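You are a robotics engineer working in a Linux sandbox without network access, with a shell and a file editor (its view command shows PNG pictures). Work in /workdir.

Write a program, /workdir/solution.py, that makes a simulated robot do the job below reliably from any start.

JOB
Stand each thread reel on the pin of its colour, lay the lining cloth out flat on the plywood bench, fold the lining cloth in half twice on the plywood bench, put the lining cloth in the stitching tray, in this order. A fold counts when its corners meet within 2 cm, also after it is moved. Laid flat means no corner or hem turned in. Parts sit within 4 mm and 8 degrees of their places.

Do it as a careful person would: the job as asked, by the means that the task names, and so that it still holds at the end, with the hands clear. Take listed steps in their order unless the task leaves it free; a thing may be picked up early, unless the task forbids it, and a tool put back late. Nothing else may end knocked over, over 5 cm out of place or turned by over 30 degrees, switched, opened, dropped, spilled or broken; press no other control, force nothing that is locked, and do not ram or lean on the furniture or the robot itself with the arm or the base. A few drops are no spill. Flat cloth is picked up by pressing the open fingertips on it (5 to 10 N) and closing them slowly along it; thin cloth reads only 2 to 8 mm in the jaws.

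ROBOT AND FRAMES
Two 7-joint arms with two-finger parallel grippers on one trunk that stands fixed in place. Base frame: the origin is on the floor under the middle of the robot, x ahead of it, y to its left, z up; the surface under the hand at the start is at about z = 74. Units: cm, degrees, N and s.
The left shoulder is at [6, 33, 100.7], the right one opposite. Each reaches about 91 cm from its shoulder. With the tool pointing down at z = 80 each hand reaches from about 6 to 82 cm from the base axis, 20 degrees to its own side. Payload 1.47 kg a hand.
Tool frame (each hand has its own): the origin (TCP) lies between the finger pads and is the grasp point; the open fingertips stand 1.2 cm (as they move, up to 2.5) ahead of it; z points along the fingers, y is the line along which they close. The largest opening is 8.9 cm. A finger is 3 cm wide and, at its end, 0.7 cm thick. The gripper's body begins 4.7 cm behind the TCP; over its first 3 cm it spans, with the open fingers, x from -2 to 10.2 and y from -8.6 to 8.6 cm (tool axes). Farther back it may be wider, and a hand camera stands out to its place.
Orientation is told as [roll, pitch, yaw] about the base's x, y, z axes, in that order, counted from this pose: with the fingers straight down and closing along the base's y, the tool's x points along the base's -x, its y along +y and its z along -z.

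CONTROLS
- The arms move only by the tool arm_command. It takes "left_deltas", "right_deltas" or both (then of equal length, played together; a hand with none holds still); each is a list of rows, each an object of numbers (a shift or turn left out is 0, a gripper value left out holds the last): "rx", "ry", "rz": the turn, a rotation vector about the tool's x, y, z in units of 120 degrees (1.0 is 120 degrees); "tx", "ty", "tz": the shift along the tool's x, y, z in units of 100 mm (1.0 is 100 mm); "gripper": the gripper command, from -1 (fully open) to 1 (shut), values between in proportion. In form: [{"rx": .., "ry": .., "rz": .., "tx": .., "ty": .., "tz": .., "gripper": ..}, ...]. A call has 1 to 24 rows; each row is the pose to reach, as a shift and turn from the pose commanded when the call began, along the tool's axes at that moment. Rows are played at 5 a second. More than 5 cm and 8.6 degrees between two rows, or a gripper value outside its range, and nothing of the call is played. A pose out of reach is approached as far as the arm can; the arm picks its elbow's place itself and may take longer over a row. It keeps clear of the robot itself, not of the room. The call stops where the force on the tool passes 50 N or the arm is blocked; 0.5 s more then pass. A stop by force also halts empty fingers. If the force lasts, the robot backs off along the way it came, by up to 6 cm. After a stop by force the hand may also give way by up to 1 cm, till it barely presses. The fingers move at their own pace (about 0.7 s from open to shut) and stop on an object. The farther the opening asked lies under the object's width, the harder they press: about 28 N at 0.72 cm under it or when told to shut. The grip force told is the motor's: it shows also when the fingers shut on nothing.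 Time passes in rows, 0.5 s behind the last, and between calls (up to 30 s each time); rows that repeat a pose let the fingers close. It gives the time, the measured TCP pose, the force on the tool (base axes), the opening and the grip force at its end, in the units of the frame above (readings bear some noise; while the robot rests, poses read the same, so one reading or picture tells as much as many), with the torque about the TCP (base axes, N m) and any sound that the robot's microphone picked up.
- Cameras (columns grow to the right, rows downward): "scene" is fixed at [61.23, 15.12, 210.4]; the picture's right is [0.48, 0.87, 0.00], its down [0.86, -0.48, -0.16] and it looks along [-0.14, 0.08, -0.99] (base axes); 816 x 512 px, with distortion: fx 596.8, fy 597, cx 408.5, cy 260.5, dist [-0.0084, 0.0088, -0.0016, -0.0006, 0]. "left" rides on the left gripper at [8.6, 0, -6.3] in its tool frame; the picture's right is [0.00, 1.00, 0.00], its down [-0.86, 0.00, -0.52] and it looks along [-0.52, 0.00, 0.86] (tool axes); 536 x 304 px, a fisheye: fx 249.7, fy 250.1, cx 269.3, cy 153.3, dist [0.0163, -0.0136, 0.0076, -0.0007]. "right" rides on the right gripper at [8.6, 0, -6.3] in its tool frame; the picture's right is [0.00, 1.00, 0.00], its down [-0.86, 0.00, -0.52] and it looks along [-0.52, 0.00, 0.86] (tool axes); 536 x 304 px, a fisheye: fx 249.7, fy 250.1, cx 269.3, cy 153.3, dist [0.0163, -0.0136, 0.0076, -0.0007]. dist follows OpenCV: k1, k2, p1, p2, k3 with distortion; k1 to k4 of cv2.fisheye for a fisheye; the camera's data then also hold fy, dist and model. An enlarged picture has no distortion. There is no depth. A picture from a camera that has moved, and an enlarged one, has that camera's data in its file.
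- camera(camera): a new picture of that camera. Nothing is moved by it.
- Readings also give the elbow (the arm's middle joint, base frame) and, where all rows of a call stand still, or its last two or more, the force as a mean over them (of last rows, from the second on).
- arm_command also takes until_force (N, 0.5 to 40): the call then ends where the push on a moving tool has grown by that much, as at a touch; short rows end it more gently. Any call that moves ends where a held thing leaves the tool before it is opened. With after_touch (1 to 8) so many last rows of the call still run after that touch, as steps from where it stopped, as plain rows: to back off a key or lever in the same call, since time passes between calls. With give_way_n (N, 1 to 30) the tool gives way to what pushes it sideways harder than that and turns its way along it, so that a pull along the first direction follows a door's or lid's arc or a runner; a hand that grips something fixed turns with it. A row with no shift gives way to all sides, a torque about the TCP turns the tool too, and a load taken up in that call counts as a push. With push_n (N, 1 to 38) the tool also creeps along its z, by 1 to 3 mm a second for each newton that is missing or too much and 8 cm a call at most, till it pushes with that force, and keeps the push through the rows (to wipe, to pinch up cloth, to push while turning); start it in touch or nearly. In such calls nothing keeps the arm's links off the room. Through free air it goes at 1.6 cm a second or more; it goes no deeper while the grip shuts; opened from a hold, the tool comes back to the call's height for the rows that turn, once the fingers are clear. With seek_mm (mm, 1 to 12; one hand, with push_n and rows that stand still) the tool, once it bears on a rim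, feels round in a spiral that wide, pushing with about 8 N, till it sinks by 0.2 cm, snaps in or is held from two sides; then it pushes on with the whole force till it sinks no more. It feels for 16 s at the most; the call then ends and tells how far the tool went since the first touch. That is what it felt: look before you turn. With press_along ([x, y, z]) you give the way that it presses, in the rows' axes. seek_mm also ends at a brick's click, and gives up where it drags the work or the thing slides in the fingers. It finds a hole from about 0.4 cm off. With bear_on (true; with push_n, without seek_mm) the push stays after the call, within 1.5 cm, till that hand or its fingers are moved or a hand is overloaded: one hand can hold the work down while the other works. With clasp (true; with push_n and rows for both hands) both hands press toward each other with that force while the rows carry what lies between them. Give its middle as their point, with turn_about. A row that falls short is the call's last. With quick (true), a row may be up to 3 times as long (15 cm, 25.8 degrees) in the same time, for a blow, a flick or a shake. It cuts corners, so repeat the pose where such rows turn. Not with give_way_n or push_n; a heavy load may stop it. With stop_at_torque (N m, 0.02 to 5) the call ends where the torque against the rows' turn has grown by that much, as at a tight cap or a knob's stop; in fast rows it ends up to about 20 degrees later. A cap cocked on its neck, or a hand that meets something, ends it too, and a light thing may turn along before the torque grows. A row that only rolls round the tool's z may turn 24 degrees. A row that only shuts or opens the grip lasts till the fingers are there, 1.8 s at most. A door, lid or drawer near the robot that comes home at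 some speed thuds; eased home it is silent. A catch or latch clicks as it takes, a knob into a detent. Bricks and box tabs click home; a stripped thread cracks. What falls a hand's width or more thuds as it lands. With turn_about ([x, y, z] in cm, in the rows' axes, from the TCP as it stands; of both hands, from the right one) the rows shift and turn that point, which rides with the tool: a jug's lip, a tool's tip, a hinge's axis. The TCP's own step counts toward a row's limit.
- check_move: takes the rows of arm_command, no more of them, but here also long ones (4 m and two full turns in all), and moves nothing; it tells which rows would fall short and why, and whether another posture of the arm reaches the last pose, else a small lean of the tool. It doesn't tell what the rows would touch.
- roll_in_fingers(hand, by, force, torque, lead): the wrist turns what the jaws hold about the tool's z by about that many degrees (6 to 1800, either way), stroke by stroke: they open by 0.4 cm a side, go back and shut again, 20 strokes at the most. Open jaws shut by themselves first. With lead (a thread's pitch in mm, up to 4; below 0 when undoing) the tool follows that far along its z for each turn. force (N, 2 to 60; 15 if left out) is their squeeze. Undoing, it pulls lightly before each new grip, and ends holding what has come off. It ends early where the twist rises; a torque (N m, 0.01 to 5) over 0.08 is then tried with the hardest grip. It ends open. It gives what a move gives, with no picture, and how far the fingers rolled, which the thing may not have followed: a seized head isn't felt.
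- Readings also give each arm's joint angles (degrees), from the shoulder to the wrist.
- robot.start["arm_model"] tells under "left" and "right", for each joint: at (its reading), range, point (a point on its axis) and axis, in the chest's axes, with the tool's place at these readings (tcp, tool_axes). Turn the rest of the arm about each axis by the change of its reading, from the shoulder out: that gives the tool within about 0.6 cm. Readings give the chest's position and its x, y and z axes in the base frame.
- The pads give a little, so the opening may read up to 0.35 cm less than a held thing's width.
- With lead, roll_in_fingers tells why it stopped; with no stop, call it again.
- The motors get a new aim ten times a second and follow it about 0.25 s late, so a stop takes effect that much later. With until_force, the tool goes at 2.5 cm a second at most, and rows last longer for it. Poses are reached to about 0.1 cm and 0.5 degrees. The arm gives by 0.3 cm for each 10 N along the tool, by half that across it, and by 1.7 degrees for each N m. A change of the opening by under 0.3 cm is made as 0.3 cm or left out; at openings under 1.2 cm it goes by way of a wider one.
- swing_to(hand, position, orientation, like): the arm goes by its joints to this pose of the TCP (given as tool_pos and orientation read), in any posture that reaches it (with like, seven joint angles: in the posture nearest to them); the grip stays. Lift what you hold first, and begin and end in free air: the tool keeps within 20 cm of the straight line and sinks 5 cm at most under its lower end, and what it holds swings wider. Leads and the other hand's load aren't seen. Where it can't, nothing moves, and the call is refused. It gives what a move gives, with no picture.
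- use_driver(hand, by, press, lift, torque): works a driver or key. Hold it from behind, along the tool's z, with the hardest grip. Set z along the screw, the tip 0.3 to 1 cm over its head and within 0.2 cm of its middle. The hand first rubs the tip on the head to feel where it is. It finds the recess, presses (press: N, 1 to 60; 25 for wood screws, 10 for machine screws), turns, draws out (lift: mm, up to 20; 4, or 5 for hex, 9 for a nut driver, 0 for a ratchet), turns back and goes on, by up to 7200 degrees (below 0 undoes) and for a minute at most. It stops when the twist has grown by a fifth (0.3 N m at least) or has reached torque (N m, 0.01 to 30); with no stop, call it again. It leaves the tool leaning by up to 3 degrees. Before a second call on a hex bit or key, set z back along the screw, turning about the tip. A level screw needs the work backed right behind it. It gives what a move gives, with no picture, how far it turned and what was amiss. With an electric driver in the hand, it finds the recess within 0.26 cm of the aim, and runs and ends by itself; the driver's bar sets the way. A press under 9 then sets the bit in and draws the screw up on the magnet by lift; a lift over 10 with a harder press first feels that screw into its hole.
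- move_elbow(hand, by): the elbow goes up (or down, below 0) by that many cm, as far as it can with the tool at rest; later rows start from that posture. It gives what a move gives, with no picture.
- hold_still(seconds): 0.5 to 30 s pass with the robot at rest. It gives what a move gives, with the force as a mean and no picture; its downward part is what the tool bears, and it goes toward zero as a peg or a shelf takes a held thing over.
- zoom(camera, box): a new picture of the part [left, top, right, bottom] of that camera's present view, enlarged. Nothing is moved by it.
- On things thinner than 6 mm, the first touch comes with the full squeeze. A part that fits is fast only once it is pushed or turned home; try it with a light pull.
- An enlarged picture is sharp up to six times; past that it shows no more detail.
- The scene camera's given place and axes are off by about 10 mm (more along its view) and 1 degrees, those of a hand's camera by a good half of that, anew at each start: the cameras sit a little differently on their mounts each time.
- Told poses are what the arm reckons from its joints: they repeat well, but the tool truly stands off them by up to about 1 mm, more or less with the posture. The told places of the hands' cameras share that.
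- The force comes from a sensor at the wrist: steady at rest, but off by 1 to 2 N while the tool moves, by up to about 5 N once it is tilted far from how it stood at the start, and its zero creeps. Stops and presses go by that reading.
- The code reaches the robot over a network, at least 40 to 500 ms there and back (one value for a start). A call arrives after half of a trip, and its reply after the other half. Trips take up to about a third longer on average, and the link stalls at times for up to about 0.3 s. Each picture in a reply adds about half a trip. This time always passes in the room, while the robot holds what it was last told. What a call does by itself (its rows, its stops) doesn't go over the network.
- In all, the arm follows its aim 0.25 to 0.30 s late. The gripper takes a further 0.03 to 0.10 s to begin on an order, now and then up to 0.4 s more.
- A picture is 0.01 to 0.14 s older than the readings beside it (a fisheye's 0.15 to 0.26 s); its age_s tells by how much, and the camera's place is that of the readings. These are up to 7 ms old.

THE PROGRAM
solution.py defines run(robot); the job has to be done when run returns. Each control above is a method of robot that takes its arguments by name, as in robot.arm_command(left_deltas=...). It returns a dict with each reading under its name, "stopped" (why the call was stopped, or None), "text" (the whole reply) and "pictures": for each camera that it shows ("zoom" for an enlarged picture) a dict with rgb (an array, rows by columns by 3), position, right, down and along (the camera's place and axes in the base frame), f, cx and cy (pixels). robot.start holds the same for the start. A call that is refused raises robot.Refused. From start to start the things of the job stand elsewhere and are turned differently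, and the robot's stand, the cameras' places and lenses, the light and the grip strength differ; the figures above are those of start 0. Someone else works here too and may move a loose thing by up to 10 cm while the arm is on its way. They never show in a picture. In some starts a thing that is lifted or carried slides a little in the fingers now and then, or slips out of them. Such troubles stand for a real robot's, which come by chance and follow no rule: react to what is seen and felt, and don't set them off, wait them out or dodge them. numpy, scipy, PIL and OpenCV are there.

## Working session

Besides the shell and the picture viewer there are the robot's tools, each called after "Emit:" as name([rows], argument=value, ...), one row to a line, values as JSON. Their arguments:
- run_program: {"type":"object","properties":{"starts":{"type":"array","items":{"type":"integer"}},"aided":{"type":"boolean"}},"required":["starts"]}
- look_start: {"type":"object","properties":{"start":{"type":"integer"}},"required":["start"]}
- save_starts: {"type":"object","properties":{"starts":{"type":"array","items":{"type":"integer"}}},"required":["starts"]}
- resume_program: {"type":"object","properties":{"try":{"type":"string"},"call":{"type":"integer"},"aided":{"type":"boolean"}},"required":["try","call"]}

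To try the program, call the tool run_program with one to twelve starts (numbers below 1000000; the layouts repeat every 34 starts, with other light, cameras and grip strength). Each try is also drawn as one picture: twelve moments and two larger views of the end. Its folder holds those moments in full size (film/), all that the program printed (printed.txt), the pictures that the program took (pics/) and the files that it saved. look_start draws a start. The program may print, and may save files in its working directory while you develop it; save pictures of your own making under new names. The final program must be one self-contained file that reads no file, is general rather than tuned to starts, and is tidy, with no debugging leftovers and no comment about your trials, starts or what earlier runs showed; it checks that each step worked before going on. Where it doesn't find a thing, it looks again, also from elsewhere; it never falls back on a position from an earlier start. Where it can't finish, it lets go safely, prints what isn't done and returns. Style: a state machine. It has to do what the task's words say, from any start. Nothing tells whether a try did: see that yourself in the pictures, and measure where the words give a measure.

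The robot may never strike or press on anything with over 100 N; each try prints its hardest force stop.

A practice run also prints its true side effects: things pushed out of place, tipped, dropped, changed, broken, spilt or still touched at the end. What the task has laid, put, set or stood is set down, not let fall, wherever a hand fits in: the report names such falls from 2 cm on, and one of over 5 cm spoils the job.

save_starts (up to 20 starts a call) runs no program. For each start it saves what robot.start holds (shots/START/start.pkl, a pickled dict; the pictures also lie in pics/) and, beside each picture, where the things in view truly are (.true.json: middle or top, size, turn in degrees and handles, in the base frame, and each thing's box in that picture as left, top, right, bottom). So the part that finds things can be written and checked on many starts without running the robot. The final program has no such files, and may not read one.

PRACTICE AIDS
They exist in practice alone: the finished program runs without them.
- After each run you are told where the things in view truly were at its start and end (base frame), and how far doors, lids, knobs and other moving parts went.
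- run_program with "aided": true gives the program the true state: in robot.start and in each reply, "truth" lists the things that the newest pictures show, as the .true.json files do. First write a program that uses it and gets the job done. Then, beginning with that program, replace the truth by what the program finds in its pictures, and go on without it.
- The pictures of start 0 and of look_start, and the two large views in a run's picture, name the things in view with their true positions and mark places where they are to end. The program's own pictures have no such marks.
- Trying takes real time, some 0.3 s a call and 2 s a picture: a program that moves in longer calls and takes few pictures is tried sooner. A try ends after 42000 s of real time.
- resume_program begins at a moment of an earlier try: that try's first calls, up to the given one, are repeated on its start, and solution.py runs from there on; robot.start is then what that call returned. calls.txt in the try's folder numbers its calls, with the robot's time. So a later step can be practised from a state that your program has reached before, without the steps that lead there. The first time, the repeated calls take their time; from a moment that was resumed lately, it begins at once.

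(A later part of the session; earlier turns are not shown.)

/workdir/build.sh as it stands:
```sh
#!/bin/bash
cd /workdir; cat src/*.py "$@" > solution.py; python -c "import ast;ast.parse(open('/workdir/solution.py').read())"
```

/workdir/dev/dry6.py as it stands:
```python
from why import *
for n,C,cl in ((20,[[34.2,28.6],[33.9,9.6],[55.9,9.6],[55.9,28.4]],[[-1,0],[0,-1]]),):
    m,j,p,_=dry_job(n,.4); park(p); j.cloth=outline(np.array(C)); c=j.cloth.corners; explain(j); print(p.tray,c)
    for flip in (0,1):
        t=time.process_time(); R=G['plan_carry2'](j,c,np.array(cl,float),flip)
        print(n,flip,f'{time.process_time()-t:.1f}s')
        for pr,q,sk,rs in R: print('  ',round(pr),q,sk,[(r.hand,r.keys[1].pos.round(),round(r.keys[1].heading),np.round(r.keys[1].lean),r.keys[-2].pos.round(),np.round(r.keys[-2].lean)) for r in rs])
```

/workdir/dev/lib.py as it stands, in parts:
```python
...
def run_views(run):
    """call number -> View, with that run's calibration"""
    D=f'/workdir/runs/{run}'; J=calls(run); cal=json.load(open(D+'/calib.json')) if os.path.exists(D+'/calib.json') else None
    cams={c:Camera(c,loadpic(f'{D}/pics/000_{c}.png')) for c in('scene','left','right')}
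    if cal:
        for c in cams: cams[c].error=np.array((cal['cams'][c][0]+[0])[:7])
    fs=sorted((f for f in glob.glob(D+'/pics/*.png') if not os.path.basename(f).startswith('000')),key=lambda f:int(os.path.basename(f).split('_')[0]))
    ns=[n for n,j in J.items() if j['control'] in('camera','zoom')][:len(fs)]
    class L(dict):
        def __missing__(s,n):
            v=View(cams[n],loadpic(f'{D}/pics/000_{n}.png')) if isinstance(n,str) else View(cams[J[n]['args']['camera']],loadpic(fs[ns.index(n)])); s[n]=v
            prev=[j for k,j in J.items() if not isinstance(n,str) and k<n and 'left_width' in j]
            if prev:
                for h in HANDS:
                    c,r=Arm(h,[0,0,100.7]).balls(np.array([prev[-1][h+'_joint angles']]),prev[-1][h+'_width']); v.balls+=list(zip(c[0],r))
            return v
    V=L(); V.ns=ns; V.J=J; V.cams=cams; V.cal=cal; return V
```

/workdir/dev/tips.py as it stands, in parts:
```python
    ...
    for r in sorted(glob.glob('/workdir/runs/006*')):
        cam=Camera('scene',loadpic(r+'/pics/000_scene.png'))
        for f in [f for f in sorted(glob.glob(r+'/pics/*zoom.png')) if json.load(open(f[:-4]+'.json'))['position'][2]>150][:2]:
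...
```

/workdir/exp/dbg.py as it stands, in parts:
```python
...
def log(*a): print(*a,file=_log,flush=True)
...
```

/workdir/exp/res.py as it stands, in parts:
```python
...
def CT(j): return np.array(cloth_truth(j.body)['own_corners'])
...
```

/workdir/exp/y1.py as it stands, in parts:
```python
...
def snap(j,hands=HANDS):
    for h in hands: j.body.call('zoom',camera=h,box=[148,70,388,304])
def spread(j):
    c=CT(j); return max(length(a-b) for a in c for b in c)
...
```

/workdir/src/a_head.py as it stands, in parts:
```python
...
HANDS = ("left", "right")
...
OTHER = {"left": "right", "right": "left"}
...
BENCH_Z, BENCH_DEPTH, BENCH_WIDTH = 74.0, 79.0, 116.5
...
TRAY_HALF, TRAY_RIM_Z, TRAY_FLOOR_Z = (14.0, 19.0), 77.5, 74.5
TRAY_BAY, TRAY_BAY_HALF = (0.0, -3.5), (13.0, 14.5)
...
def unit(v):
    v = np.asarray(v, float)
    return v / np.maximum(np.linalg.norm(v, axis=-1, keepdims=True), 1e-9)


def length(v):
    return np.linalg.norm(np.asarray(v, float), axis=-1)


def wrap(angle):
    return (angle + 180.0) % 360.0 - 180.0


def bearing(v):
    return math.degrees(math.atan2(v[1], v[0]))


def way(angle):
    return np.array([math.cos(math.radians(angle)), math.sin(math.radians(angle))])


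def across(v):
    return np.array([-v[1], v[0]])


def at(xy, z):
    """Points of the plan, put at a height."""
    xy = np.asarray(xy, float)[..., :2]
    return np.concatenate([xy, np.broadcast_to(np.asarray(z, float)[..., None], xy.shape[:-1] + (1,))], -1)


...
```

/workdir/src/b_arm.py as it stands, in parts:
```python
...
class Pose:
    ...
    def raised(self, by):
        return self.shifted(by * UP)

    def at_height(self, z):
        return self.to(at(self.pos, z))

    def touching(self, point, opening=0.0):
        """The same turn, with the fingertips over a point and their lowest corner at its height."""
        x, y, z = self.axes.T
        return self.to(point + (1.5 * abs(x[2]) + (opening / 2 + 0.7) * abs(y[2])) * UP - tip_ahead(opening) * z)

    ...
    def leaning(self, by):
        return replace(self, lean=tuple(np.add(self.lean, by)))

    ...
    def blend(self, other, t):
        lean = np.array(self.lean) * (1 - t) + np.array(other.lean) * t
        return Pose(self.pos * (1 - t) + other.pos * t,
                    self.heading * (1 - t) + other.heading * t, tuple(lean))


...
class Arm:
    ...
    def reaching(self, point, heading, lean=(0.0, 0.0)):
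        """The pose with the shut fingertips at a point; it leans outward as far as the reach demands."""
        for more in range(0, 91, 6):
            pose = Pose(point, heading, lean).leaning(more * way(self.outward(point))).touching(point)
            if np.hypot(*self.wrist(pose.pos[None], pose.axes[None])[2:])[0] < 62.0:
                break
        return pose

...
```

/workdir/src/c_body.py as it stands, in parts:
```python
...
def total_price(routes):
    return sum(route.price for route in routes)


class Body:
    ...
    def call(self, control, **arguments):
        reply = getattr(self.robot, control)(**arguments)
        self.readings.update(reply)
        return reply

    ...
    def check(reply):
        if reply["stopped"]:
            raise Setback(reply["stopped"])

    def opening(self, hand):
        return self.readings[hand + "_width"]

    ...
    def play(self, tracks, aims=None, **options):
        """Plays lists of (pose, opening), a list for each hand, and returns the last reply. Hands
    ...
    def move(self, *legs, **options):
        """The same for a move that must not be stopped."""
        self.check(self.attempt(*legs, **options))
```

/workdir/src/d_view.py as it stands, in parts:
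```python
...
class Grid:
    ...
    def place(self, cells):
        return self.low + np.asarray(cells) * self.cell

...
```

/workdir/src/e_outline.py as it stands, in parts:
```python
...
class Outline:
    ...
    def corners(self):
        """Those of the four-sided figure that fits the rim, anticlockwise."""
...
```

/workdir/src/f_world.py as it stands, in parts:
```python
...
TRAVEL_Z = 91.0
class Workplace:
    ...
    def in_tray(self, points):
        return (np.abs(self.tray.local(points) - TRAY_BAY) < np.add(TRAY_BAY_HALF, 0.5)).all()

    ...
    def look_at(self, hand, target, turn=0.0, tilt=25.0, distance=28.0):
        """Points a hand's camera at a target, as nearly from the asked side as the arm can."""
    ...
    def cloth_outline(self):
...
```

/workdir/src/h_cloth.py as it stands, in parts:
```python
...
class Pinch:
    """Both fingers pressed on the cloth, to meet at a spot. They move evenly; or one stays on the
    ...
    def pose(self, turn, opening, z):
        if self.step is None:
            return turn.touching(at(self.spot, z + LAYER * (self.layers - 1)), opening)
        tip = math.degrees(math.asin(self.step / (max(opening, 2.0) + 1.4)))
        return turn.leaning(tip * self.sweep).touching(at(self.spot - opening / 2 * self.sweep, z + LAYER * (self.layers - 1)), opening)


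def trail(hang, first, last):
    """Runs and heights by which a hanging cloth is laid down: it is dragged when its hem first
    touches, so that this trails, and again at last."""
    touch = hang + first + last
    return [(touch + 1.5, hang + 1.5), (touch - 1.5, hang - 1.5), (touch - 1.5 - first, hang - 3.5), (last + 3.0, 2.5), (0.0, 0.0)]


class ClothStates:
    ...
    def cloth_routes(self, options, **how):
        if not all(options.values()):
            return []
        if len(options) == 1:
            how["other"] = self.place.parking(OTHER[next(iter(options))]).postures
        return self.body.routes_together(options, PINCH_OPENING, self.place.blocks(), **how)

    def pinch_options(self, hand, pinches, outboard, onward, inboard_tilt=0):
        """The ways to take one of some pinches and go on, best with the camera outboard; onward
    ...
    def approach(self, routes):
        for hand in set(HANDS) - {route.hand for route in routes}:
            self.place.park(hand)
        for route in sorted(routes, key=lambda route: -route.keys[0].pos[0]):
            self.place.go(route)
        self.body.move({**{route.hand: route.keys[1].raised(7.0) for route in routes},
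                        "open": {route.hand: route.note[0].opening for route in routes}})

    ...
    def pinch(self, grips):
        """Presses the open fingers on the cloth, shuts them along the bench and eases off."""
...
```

View /workdir/tmp/a.png

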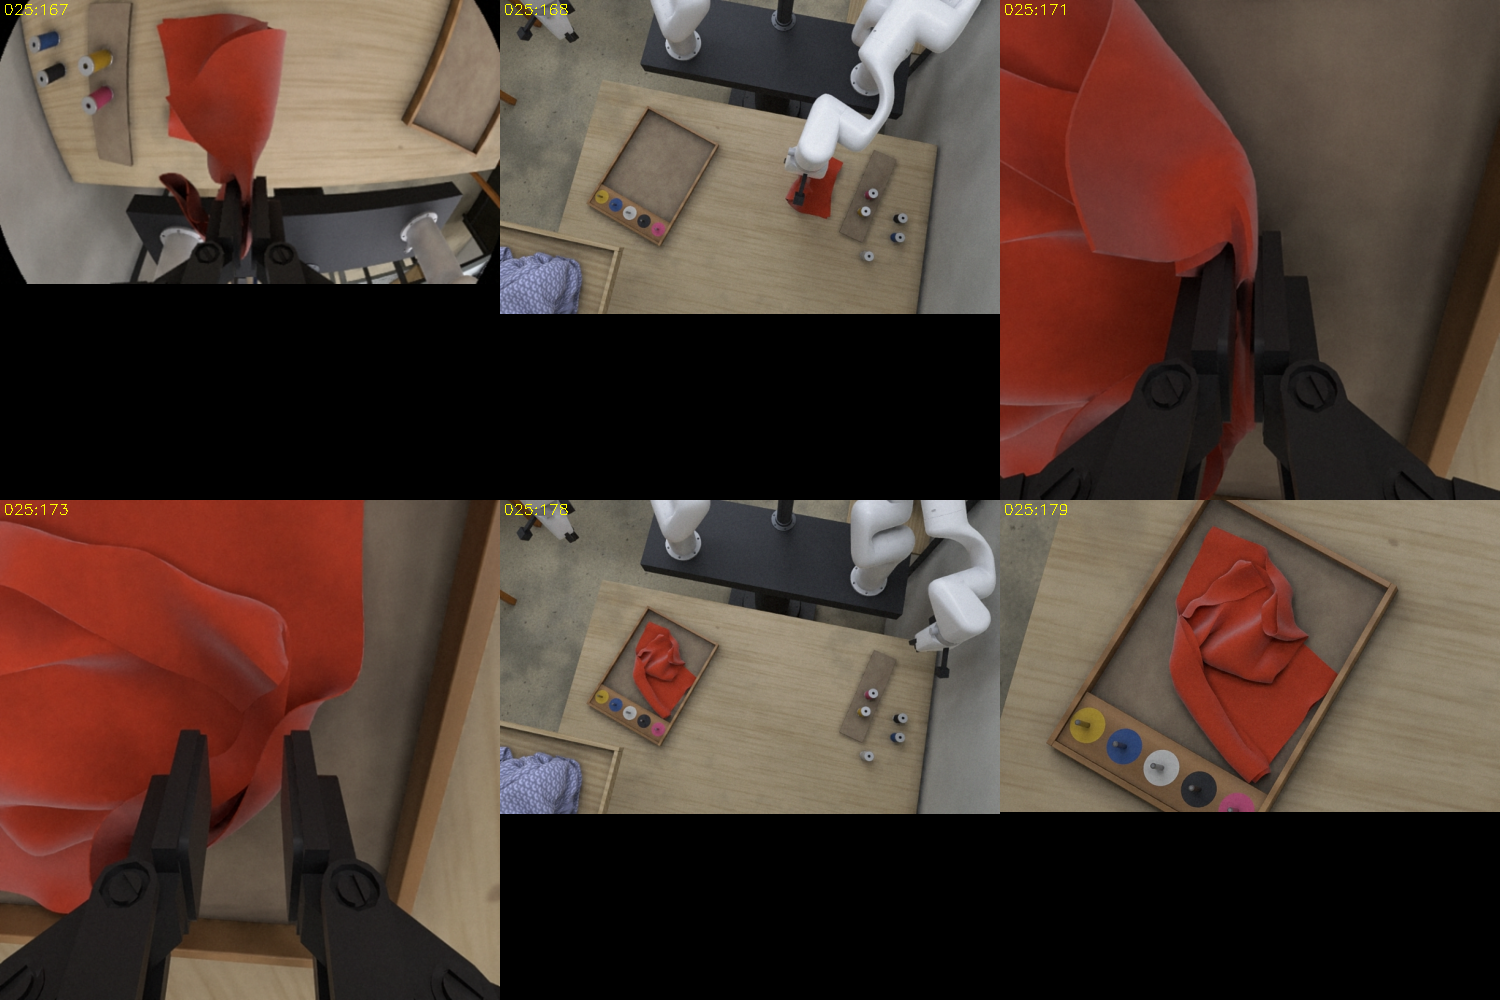

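```bash
cd /workdir; python - <<'E'
import cv2,numpy as np
ims=[cv2.imread(f) for f in('runs/025_start20/pics/159_zoom.png','runs/025_start20/pics/164_zoom.png','runs/023_start20/pics/174_zoom.png','runs/023_start20/pics/175_zoom.png')]
print([i.shape for i in ims])
ims=[cv2.resize(i,(640,620)) for i in ims]
cv2.imwrite('tmp/a.png',np.vstack([np.hstack(ims[:2]),np.hstack(ims[2:])]))
E
```

```text
[(510, 816, 3), (536, 536, 3), (536, 536, 3), (536, 536, 3)]
```

View /workdir/tmp/a.png

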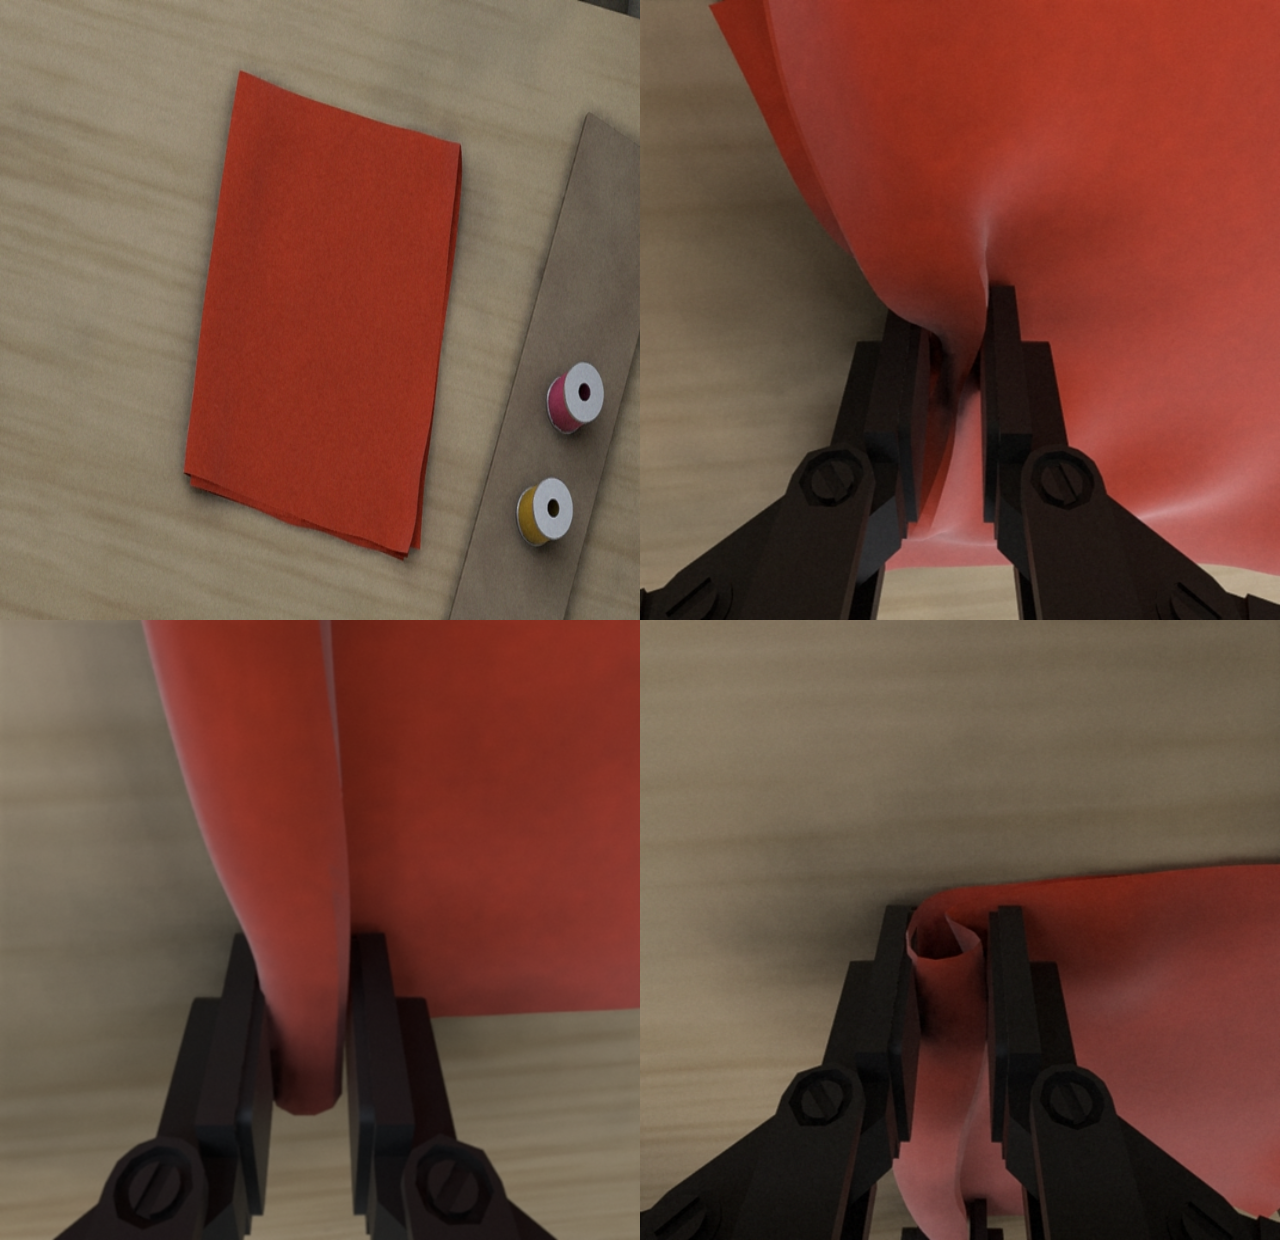

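```bash
cd /workdir; cat > exp/y6.py <<'E'

K=dict(d=5.8,out=1.5,step=.25,force=20.,flip=0,zrel=.8,wrel=3.0,drags=(4.,2.),lead=2.0,which=1)
def out(*a): log(*a); print(*a)
def corner_routes(self,corners,closed,hand,quarter,flip):
    tray=self.place.tray
    k=int(np.argmax(corners@np.sum(closed,0)*K['which'])); tip=corners[k]; diag=corners[k-2]-tip
    inward=unit(unit(corners[k-1]-tip)+unit(corners[k-3]-tip)); span=length(diag); hang=span-K['d']+1.
    back=way(tray.yaw+45+90*quarter); swing=wrap(bearing(back)-bearing(inward)+180*flip)
    rim=tray.place(TRAY_BAY+np.sign(way(225+90*quarter))*TRAY_BAY_HALF)
    end=rim+(K['d']+1.41*K['lead'])*back
    def onward(pinch,turn):
        arm=self.body.arm[hand]
        for sw in (swing,swing-360*np.sign(swing)):
            turned=turn.turned(sw,turn.pos)
            lay=[arm.reaching(at(end+run*back,TRAY_FLOOR_Z+K['zrel']+h),turned.heading,turned.lean) for run,h in trail(hang,*K['drags'])]
            if abs(sw)<230: yield abs(sw)/6+length(np.subtract(lay[0].lean,turned.lean))/3,[turn.touching(at(pinch.spot+.5*inward,BENCH_Z+2.5)),
                arm.reaching(at(pinch.spot+.5*hang*inward,BENCH_Z+.8*hang),turn.heading,turn.lean),
                arm.reaching(at(pinch.spot+.8*hang*inward,82.+hang),turn.heading,turn.lean),
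                arm.reaching(at(lay[0].tips,82.+hang),turned.heading,turned.lean),*lay,lay[-1].at_height(TRAVEL_Z)]
    return self.cloth_routes({hand:self.pinch_options(hand,[Pinch(tip+K['d']*inward,inward,K['d']+K['out'],K['force'],step=K['step'])],0*inward,onward)})
def plan_carry2(self,corners,closed,flip):
    plans=[]
    for hand in HANDS:
        for quarter in range(4):
            r=corner_routes(self,corners,closed,hand,quarter,flip)
            if r: plans.append((total_price(r)+40*(quarter>1),quarter,0,r))
    return sorted(plans,key=lambda p:p[0])
def side_look(j,hand,point):
    o=OTHER[hand]
    try: j.place.look_at(o,point,tilt=70.,distance=35.)
    except Setback as e: out('no side look',e)
def carry2(j,closed):
    body=j.body; C0=CT(j)
    plans=plan_carry2(j,j.cloth.corners,closed,K['flip']); out('plans',[(round(p[0]),p[1],p[3][0].hand) for p in plans])
    routes=plans[0][3]; j.approach(routes); grips={r.hand:r.note for r in routes}
    H=list(grips); j.pinch(grips); snap(j,H); out('pinched',[body.opening(h) for h in H],(CT(j)-C0).round(1).tolist())
    up,rise,high,over_,hung,touch,drag,low,down,clear=({r.hand:r.keys[k] for r in routes} for k in range(2,12))
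    body.move({**up,'speed':6.},rise,high,speed=14.); body.call('camera',camera=H[0]); out('hanging',body.pose(H[0]).tips,body.opening(H[0]),CT(j).tolist())
    body.move(over_,{**hung,'wait':.4},speed=16.); body.call('camera',camera=H[0]); out('over',body.pose(H[0]).tips,CT(j).tolist())
    body.move(touch,{**drag,'speed':10.},{**low,'speed':10.},{**down,'speed':5.},speed=16.); out('down',CT(j).tolist())
    body.call('camera',camera=H[0])
    body.move({'open':dict.fromkeys(H,K['wrel']),'wait':.4},{**{h:p.raised(4.) for h,p in down.items()},'speed':5.})
    body.move(clear); j.holding={}
    o=j.cloth=j.place.cloth_outline()
    out('CARRIED',f'spread {spread(j):.1f} area {o.area:.0f} sides {o.sides} uneven {o.unevenness:.1f} in {j.place.in_tray(o.rim)}',CT(j).tolist())
def experiment(name,j):
    j.cloth=j.place.cloth_outline(); out(CT(j).tolist(),j.cloth.corners.round(1).tolist())
    carry2(j,[np.array([-1.,0.]),np.array([0.,-1.])])
E
./build.sh exp/dbg.py exp/res.py exp/y1.py exp/y6.py; cd dev; python dry6.py 2>&1 | grep -v '^    ' | cut -c1-330 | head -40
```

```text
Frame(centre=array([ 53.5, -31.5]), yaw=-107.0) [[34.26 28.53]
 [33.97  9.72]
 [55.9   9.73]
 [55.9  28.33]]
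20 0 3.3s
   3 1 0 [('right', array([35., 11., 76.]), 135, array([1., 1.]), array([ 40., -35.,  78.]), array([0., 0.]))]
   17 1 0 [('left', array([35., 11., 76.]), -45, array([1., 1.]), array([ 40., -34.,  78.]), array([  8., -16.]))]
   18 0 0 [('right', array([35., 11., 76.]), 135, array([1., 1.]), array([ 44., -21.,  78.]), array([0., 0.]))]
   59 2 0 [('right', array([35., 11., 76.]), -45, array([ 6., -4.]), array([ 56., -40.,  78.]), array([6., 3.]))]
   83 3 0 [('right', array([35., 12., 76.]), -45, array([ 12., -10.]), array([ 61., -27.,  78.]), array([-8., 14.]))]
   105 3 0 [('left', array([36., 11., 76.]), 135, array([-18.,  21.]), array([ 60., -25.,  78.]), array([ 13., -25.]))]
20 1 3.5s
   12 0 0 [('right', array([35., 11., 76.]), -45, array([1., 1.]), array([ 44., -21.,  78.]), array([0., 0.]))]
   27 1 0 [('right', array([35., 11., 76.]), -45, array([1., 1.]), array([ 40., -35.,  78.]), array([0., 0.]))]
   55 3 0 [('left', array([35., 11., 76.]), -45, array([1., 1.]), array([ 59., -25.,  78.]), array([ 20., -22.]))]
   59 3 0 [('right', array([36., 11., 76.]), 135, array([-10.,  13.]), array([ 61., -27.,  78.]), array([-8., 14.]))]
   65 2 0 [('right', array([36., 11., 76.]), 135, array([-4.,  6.]), array([ 56., -40.,  78.]), array([6., 3.]))]
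   67 1 0 [('left', array([36., 11., 76.]), 135, array([-18.,  21.]), array([ 40., -34.,  78.]), array([ 13., -25.]))]
```

Emit:
resume_program(try="022_start20", call=117, aided=true)

```text
start 20: the program ran to its end; ended at 342 s after 24 calls; force stops 0; side effects: none; picture: runs/026_start20/film.png
truly, at the start (base frame, cm): stitching tray middle [53.5, -31.5, 76.7], turned -107.0 degrees; thread reel middle [48.2, 25.4, 76.8], turned 66.0 degrees; thread reel middle [65.4, 40.9, 76.8], turned 28.0 degrees; thread reel middle [46.1, 39.0, 77.7], turned -103.0 degrees; thread reel middle [52.1, 37.6, 77.7], turned -103.0 degrees; thread reel middle [55.7, 26.3, 76.8], turned 60.0 degrees; lining cloth middle [50.4, 6.6, 76.1], its own corners [[56.4, 12.8, 74.1], [61.0, 2.3, 74.1], [47.2, -4.9, 74.1], [38.3, 17.3, 74.1]], 28% lying open; plywood bench top [64.5, 0.7, 74.0], turned -90.0 degrees; stitching tray top [50.1, -30.4, 74.5], turned -107.0 degrees; reel board middle [46.1, 39.0, 74.4], turned -103.0 degrees
truly, at the end (base frame, cm): stitching tray middle [53.5, -31.5, 76.7], turned -107.0 degrees; thread reel middle [57.8, 49.4, 76.8], turned 91.0 degrees; thread reel middle [65.4, 40.9, 76.8], turned 28.0 degrees; thread reel middle [46.1, 39.0, 77.7], turned -103.0 degrees; thread reel middle [52.1, 37.6, 77.7], turned -103.0 degrees; thread reel middle [51.7, 49.5, 76.8], turned 88.0 degrees; lining cloth middle [49.5, -32.6, 75.7], its own corners [[62.2, -33.8, 75.1], [61.9, -32.7, 74.9], [61.6, -32.4, 76.2], [61.6, -34.4, 74.8]], 19% lying open; plywood bench top [64.5, 0.7, 74.0], turned -90.0 degrees; stitching tray top [50.1, -30.4, 74.5], turned -107.0 degrees; reel board middle [46.1, 39.0, 74.4],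 turned -103.0 degrees
[[56.1, 28.4, 74.2], [55.5, 29.2, 74.2], [56.0, 28.1, 75.7], [56.3, 28.1, 74.1]] [[34.3, 10.8], [56.1, 10.4], [56.5, 29.1], [34.5, 29.7]]
plans [(5, 1, 'right'), (17, 1, 'left'), (18, 0, 'right'), (52, 2, 'right'), (83, 3, 'right'), (105, 3, 'left')]
pinched [0.6] [[0.0, 0.0, 0.0], [0.0, 0.0, 0.0], [-0.1, -0.1, 0.0], [0.0, 0.0, 0.0]]
hanging [ 52.12  28.11 106.3 ] 0.57 [[51.0, 24.1, 81.8], [50.6, 25.9, 82.1], [51.5, 24.1, 83.2], [50.6, 22.6, 81.8]]
over [ 67.86 -19.86 100.93] [[64.9, -25.4, 77.1], [63.6, -24.5, 77.3], [65.5, -26.0, 78.2], [64.6, -26.5, 77.2]]
down [[62.2, -33.8, 75.1], [61.8, -32.7, 74.9], [61.4, -32.4, 76.4], [61.6, -34.5, 74.8]]
CARRIED spread 2.4 area 303 sides [23.04  8.69 22.22 20.37] uneven 2.7 in True [[62.2, -33.8, 75.1], [61.9, -32.7, 74.9], [61.6, -32.4, 76.2], [61.6, -34.4, 74.8]]
```

```bash
cd /workdir; python dev/mz.py all=1 skip=0 cols=3 h=500
```

```text
12
```

View /workdir/tmp/a.png

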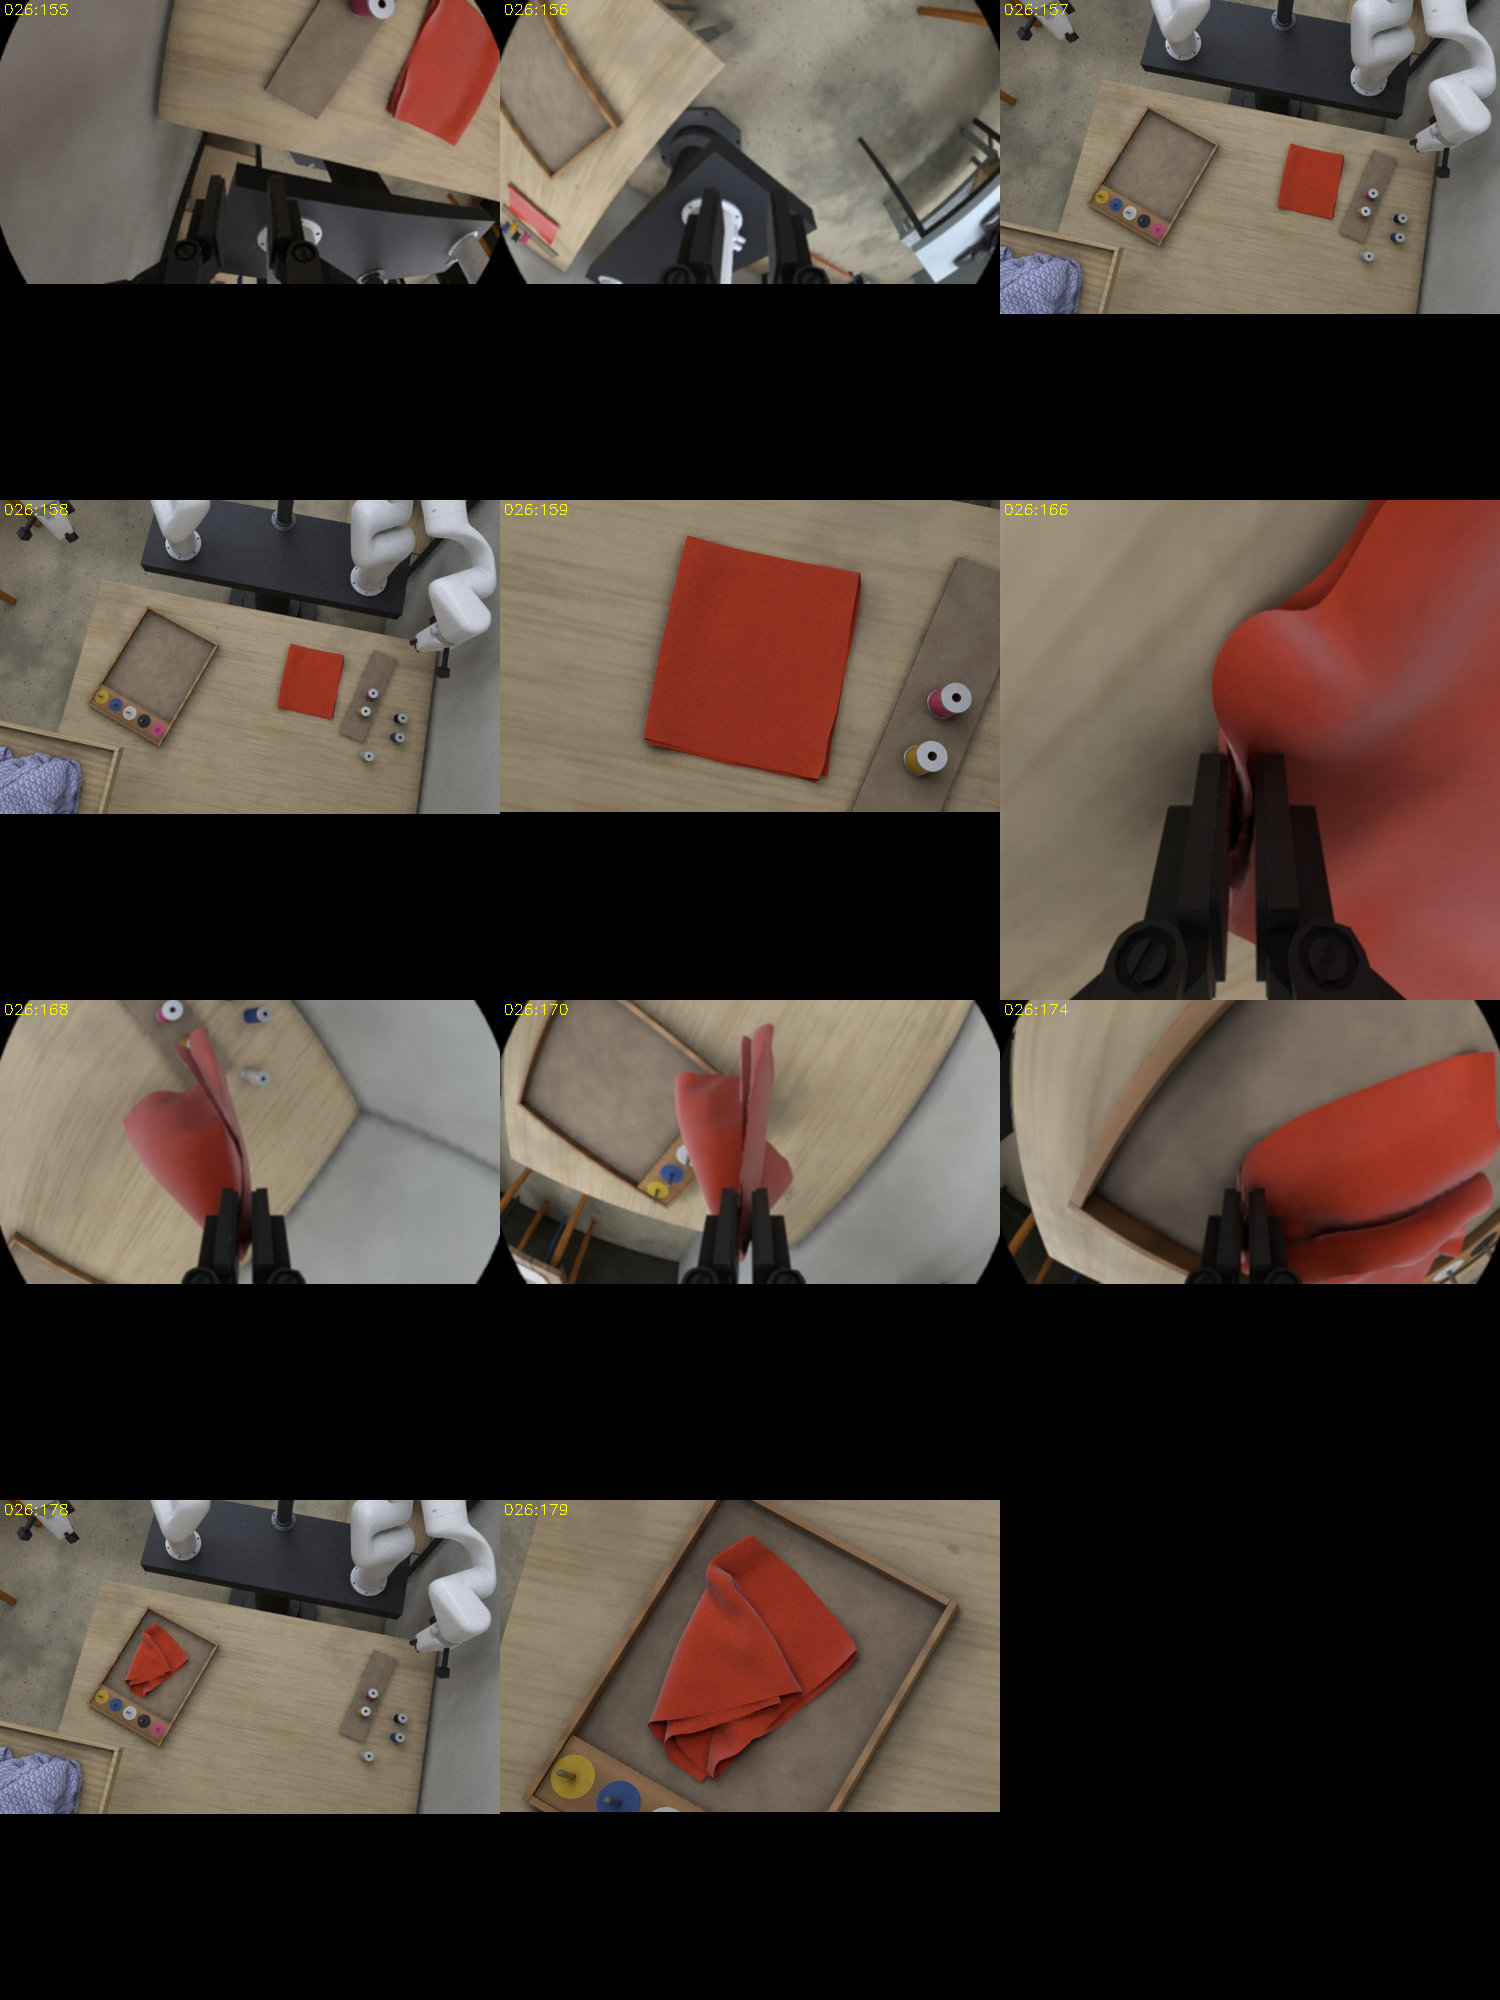

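```bash
cd /workdir; cat > exp/y7.py <<'E'

K=dict(d=6.5,out=1.5,step=.25,force=20.,zrel=.8,wrel=3.0,drags=(4.,2.),hand='right')
def out(*a): log(*a); print(*a)
def rel(j):
    c=CT(j); return (c-[*c[:,:2].mean(0),74]).round(1).tolist()
def hang_test(j,side,**k):
    K.update(k); body=j.body; corners=j.cloth.corners; C0=CT(j); hand=K['hand']
    middles=(np.roll(corners,-1,0)+corners)/2; k=int(np.argmax(middles@side)); inward=across(unit(corners[k-3]-corners[k])); span=length(middles[k-2]-middles[k]); hang=span-K['d']+1.5
    def onward(pinch,turn):
        arm=body.arm[hand]; end=pinch.spot-K.get('shift',0.)*inward
        lay=[arm.reaching(at(end+run*inward,BENCH_Z+K['zrel']+h),turn.heading,turn.lean) for run,h in trail(hang,*K['drags'])]
        yield 0.,[turn.touching(at(pinch.spot+.5*inward,BENCH_Z+2.5)),arm.reaching(at(pinch.spot+.2*hang*inward,BENCH_Z+9.),turn.heading,turn.lean),
            arm.reaching(at(pinch.spot+.8*hang*inward,78.+hang),turn.heading,turn.lean),*lay,lay[-1].at_height(TRAVEL_Z)]
    routes=j.cloth_routes({hand:j.pinch_options(hand,[Pinch(middles[k]+K['d']*inward,inward,K['d']+K['out'],K['force'],step=K['step'])],np.array([1.,0]),onward)})
    j.approach(routes); H=[hand]; j.pinch({r.hand:r.note for r in routes}); snap(j,H); out('pinched',k,body.opening(hand),(CT(j)-C0).round(1).tolist())
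    up,rise,high,hung,touch,drag,low,down,clear=({r.hand:r.keys[k] for r in routes} for k in range(2,11))
    body.move({**up,'speed':6.},rise,speed=14.); body.call('camera',camera=hand); out('half',body.opening(hand),rel(j))
    body.move(high,speed=14.); body.call('camera',camera=hand); out('hanging',body.opening(hand),rel(j))
    body.move({**hung,'wait':.2},touch,{**drag,'speed':10.},{**low,'speed':10.},{**down,'speed':5.},speed=16.); out('down',rel(j))
    body.call('camera',camera=hand)
    body.move({'open':dict.fromkeys(H,K['wrel']),'wait':.4},{**{h:p.raised(4.) for h,p in down.items()},'speed':5.},clear); j.holding={}
    o=j.cloth=j.place.cloth_outline()
    out('LAID',f'spread {spread(j):.1f} area {o.area:.0f} sides {o.sides} uneven {o.unevenness:.1f}',rel(j))
    return spread(j)<4 and o.area>380
def experiment(name,j):
    j.cloth=j.place.cloth_outline(); out(rel(j))
    for k in (dict(d=6.5,shift=3.),dict(d=5.,shift=3.)):
        if not hang_test(j,np.array([0.,-1.]),**k): break
E
./build.sh exp/dbg.py exp/res.py exp/y1.py exp/y7.py
cat > dev/mz.py <<'E'
"""mz.py [run] [cols=3] [h=400] [pick=] : montage of a resumed run's own pictures but for whole scenes and the first outline"""
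import sys,glob,os,cv2,numpy as np
kw=dict(a.split('=') for a in sys.argv[1:] if '=' in a); ar=[a for a in sys.argv[1:] if '=' not in a]
runs=[r for a in ar for r in sorted(glob.glob(f'/workdir/runs/{a}*'))] or [sorted(glob.glob('/workdir/runs/*'))[-1]]
W=int(kw.get('w',500)); H=int(kw.get('h',330)); ims=[]
for d in runs:
    fs=sorted(glob.glob(d+'/pics/*.png'),key=lambda f:int(os.path.basename(f).split('_')[0]))
    s=[i for i in range(len(fs)-2) if [f.split('_')[-1] for f in fs[i:i+3]]==['left.png','right.png','scene.png']]
    fs=[f for f in fs[(s[0]+int(kw.get('skip',5)) if s else 0):] if 'scene' not in f or 'all' in kw]
    if 'pick' in kw: fs=[fs[int(i)] for i in kw['pick'].split(',') if -len(fs)<=int(i)<len(fs)]
    for f in fs:
        im=cv2.imread(f); s=min(W/im.shape[1],H/im.shape[0]); im=cv2.resize(im,None,fx=s,fy=s,interpolation=cv2.INTER_AREA)
        c=np.zeros((H,W,3),np.uint8); c[:im.shape[0],:im.shape[1]]=im[:H,:W]; cv2.putText(c,os.path.basename(d)[:3]+':'+os.path.basename(f)[:3],(3,14),0,.5,(0,255,255),1); ims.append(c)
C=int(kw.get('cols',min(3,len(ims))))
while len(ims)%C: ims.append(ims[0]*0)
cv2.imwrite('/workdir/tmp/a.png',np.vstack([np.hstack(ims[i:i+C]) for i in range(0,len(ims),C)])); print(len(ims))
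E
```

```text
(no output)
```

Emit:
resume_program(try="022_start20", call=117, aided=true)

```text
start 20: the program ran to its end; ended at 336 s after 23 calls; force stops 0; side effects: none; picture: runs/027_start20/film.png
truly, at the start (base frame, cm): stitching tray middle [53.5, -31.5, 76.7], turned -107.0 degrees; thread reel middle [48.2, 25.4, 76.8], turned 66.0 degrees; thread reel middle [65.4, 40.9, 76.8], turned 28.0 degrees; thread reel middle [46.1, 39.0, 77.7], turned -103.0 degrees; thread reel middle [52.1, 37.6, 77.7], turned -103.0 degrees; thread reel middle [55.7, 26.3, 76.8], turned 60.0 degrees; lining cloth middle [50.4, 6.6, 76.1], its own corners [[56.4, 12.8, 74.1], [61.0, 2.3, 74.1], [47.2, -4.9, 74.1], [38.3, 17.3, 74.1]], 28% lying open; plywood bench top [64.5, 0.7, 74.0], turned -90.0 degrees; stitching tray top [50.1, -30.4, 74.5], turned -107.0 degrees; reel board middle [46.1, 39.0, 74.4], turned -103.0 degrees
truly, at the end (base frame, cm): stitching tray middle [53.5, -31.5, 76.7], turned -107.0 degrees; thread reel middle [57.8, 49.4, 76.8], turned 91.0 degrees; thread reel middle [65.4, 40.9, 76.8], turned 28.0 degrees; thread reel middle [46.1, 39.0, 77.7], turned -103.0 degrees; thread reel middle [52.1, 37.6, 77.7], turned -103.0 degrees; thread reel middle [51.7, 49.5, 76.8], turned 88.0 degrees; lining cloth middle [45.1, 18.9, 74.8], its own corners [[50.9, 26.4, 74.0], [55.5, 26.7, 74.1], [56.1, 26.4, 74.8], [50.1, 27.2, 74.2]], 23% lying open; plywood bench top [64.5, 0.7, 74.0], turned -90.0 degrees; stitching tray top [50.1, -30.4, 74.5], turned -107.0 degrees; reel board middle [46.1, 39.0, 74.4], turned -103.0 degrees
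[[0.1, -0.0, 0.2], [-0.5, 0.8, 0.2], [0.0, -0.3, 1.7], [0.3, -0.3, 0.1]]
pinched 0 0.73 [[0.6, -0.2, 0.0], [0.7, -0.1, 0.0], [0.6, -0.1, 0.0], [0.6, -0.4, 0.0]]
half 0.68 [[-0.0, -0.1, 0.3], [-0.3, 0.7, 0.3], [0.1, 0.1, 0.6], [0.2, -0.6, 0.1]]
hanging 0.68 [[0.0, -0.1, 5.3], [-0.1, 0.3, 4.9], [1.1, -0.4, 6.5], [-1.2, 0.0, 4.1]]
down [[-2.2, -0.2, 0.1], [2.3, -0.0, 0.1], [2.8, -0.3, 0.7], [-3.0, 0.6, 0.2]]
LAID spread 6.1 area 355 sides [20.78 14.77 21.27 18.46] uneven 1.7 [[-2.2, -0.3, 0.0], [2.4, 0.0, 0.1], [3.0, -0.3, 0.8], [-3.0, 0.5, 0.2]]
```

```bash
cd /workdir; python dev/mz.py
```

```text
6
```

View /workdir/tmp/a.png

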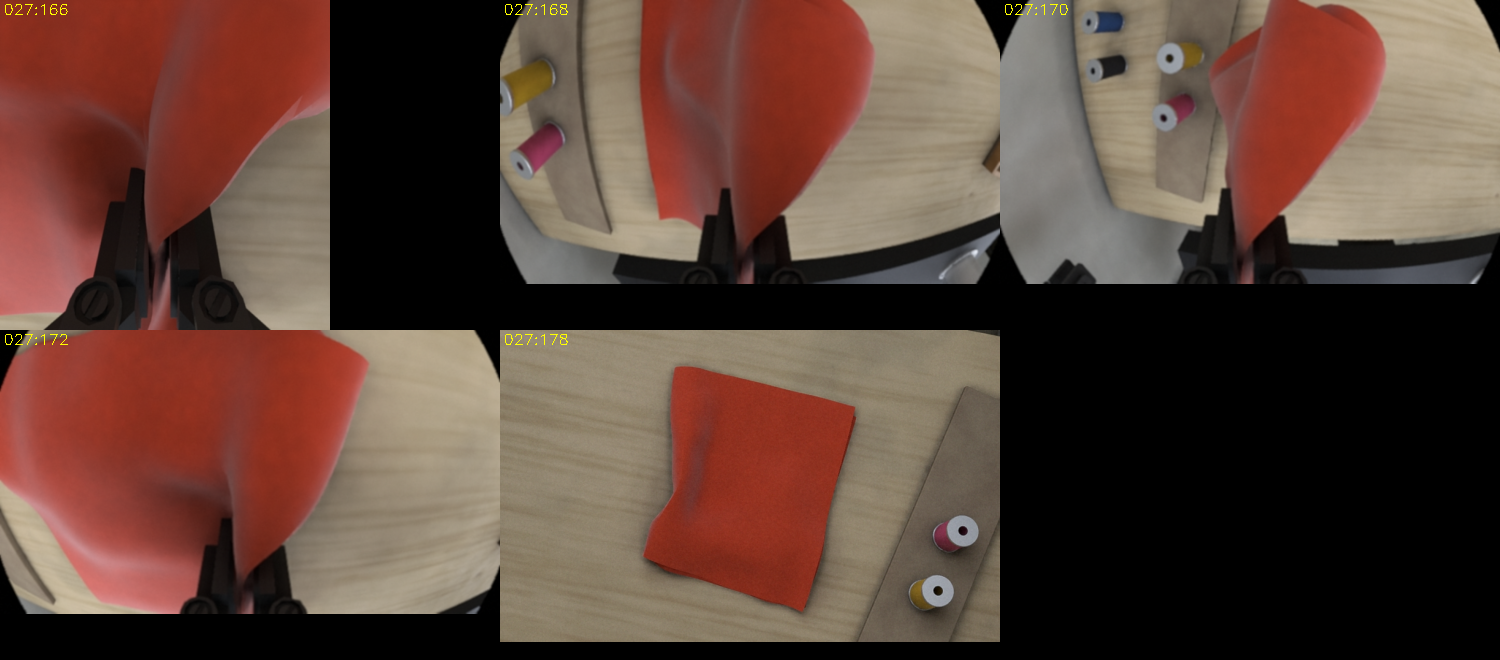

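```bash
cd /workdir; cat > exp/y8.py <<'E'

K=dict(d=6.5,out=1.5,step=.25,force=20.,zrel=.7,wrel=5.0,lean=30.,low=4.,high=10.,last=4.5,lead=3.0)
def out(*a): log(*a); print(*a)
def rel(j):
    c=CT(j); return (c-[*c[:,:2].mean(0),74]).round(1).tolist()
def drag_routes(self,corners,closed,hand,quarter):
    tray=self.place.tray
    middles=(np.roll(corners,-1,0)+corners)/2; k=int(np.argmax(middles@closed[-1])); inward=across(unit(corners[k-3]-corners[k])); span=length(middles[k-2]-middles[k])
    back=way(tray.yaw+90*quarter); half=TRAY_BAY_HALF[quarter%2]; rim=tray.place(TRAY_BAY)+(half+.5)*back
    end=tray.place(TRAY_BAY)-(half-K['d']-min(K['lead'],2*half-span-2.5))*back
    def onward(pinch,turn):
        arm=self.body.arm[hand]; a,b=pinch.spot,rim+6*back; L=length(b-a)/3
        t=np.linspace(0,1,6)[1:,None]; C=[a,a-L*inward,b+L*back,b]
        pts=(1-t)**3*C[0]+3*t*(1-t)**2*C[1]+3*t*t*(1-t)*C[2]+t**3*C[3]; tan=(1-t)**2*(C[1]-C[0])+2*t*(1-t)*(C[2]-C[1])+t*t*(C[3]-C[2])
        def pose(p,z,w,lean=K['lean'],opening=0.):
            t=turn.turned(wrap(bearing(w)-bearing(-inward)),turn.pos).leaning(lean*unit(w))
            return t.touching(at(p+opening/2*unit(w)*math.cos(math.radians(lean)),z),opening)
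        keys=[pose(a-.5*inward,BENCH_Z+2.5,-inward,K['lean']/2)]+[pose(p,BENCH_Z+z,w) for p,w,z in zip(pts,tan,(K['low'],K['low'],K['low'],(K['low']+K['high'])/2,K['high']))]
        keys+=[pose(rim-4*back,BENCH_Z+K['high'],-back),pose(end+3*back,TRAY_FLOOR_Z+K['last']+.5,-back),pose(end-.5*back,TRAY_FLOOR_Z+K['last'],-back),pose(end,TRAY_FLOOR_Z+K['zrel'],-back),
               pose(end,TRAY_FLOOR_Z+K['zrel'],-back,opening=K['wrel'])]
        yield 0.,keys+[keys[-1].at_height(TRAVEL_Z)]
    return self.cloth_routes({hand:self.pinch_options(hand,[Pinch(middles[k]+K['d']*inward,inward,K['d']+K['out'],K['force'],step=K['step'])],np.array([1.,0]),onward)})
def plan_carry2(self,corners,closed,flip=0):
    plans=[]
    for hand in HANDS:
        for quarter in (0,2,3):
            sw=abs(wrap(self.place.tray.yaw+90*quarter-bearing(-closed[-1])))
            r=sw<80 and drag_routes(self,corners,closed,hand,quarter)
            if r: plans.append((total_price(r)+sw,quarter,0,r))
    return sorted(plans,key=lambda p:p[0])
def drag(j,closed):
    body=j.body; C0=CT(j)
    plans=plan_carry2(j,j.cloth.corners,closed); out('plans',[(round(p[0]),p[1],p[3][0].hand) for p in plans])
    route,=plans[0][3]; hand=route.hand; j.approach([route]); j.pinch({hand:route.note}); out('pinched',body.opening(hand),(CT(j)-C0).round(1).tolist())
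    L=[{hand:k} for k in route.keys[2:]]
    def see(name): body.call('camera',camera=hand); out(name,body.opening(hand),rel(j))
    body.move({**L[0],'speed':6.},*L[1:6],speed=10.); see('before rim')
    body.move(L[6],speed=10.); see('over rim')
    body.move(*L[7:9],speed=8.); see('in')
    body.move(L[9],speed=5.); see('down')
    a,b=route.keys[11:13]
    body.check(body.play({hand:[(a.blend(b,t),K['wrel']*t) for t in (*np.linspace(.25,1,5),1,1)]})); see('open')
    body.move({hand:b.raised(5.),'speed':5.},L[11]); j.holding={}
    o=j.cloth=j.place.cloth_outline()
    out('CARRIED',f'spread {spread(j):.1f} area {o.area:.0f} sides {o.sides} uneven {o.unevenness:.1f} in {j.place.in_tray(o.rim)}',rel(j))
def experiment(name,j):
    j.cloth=j.place.cloth_outline(); out(rel(j))
    drag(j,[np.array([-1.,0.]),np.array([0.,-1.])])
E
./build.sh exp/dbg.py exp/res.py exp/y1.py exp/y8.py; cd dev; sed -i 's/for flip in (0,1)/for flip in (0,)/' dry6.py; python dry6.py 2>&1 | cut -c1-330 | head -20
```

```text
Frame(centre=array([ 53.5, -31.5]), yaw=-107.0) [[34.26 28.53]
 [33.97  9.72]
 [55.9   9.73]
 [55.9  28.33]]
    | left fails leg 9 at [ 51. -30.  82.] reach 0 range 1 [42. 71. 16. 38. 16. 64. 23.] room 5.9 | 
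    | left ok 3 | FOUND
    | right ok 18 | FOUND
    | right fails leg 7 at [ 29. -23.  86.] reach 1 range 0 [ 57. -45. -14. 174. -48.  57.  10.] room 5.2 | 
20 0 1.0s
   17 2 0 [('right', array([45., 12., 76.]), 0, array([-0.,  2.]), array([ 49., -35.,  79.]), array([ -9., -29.]))]
   98 3 0 [('left', array([45., 12., 76.]), 0, array([-16.,   2.]), array([ 56., -32.,  79.]), array([ 24., -24.]))]
```

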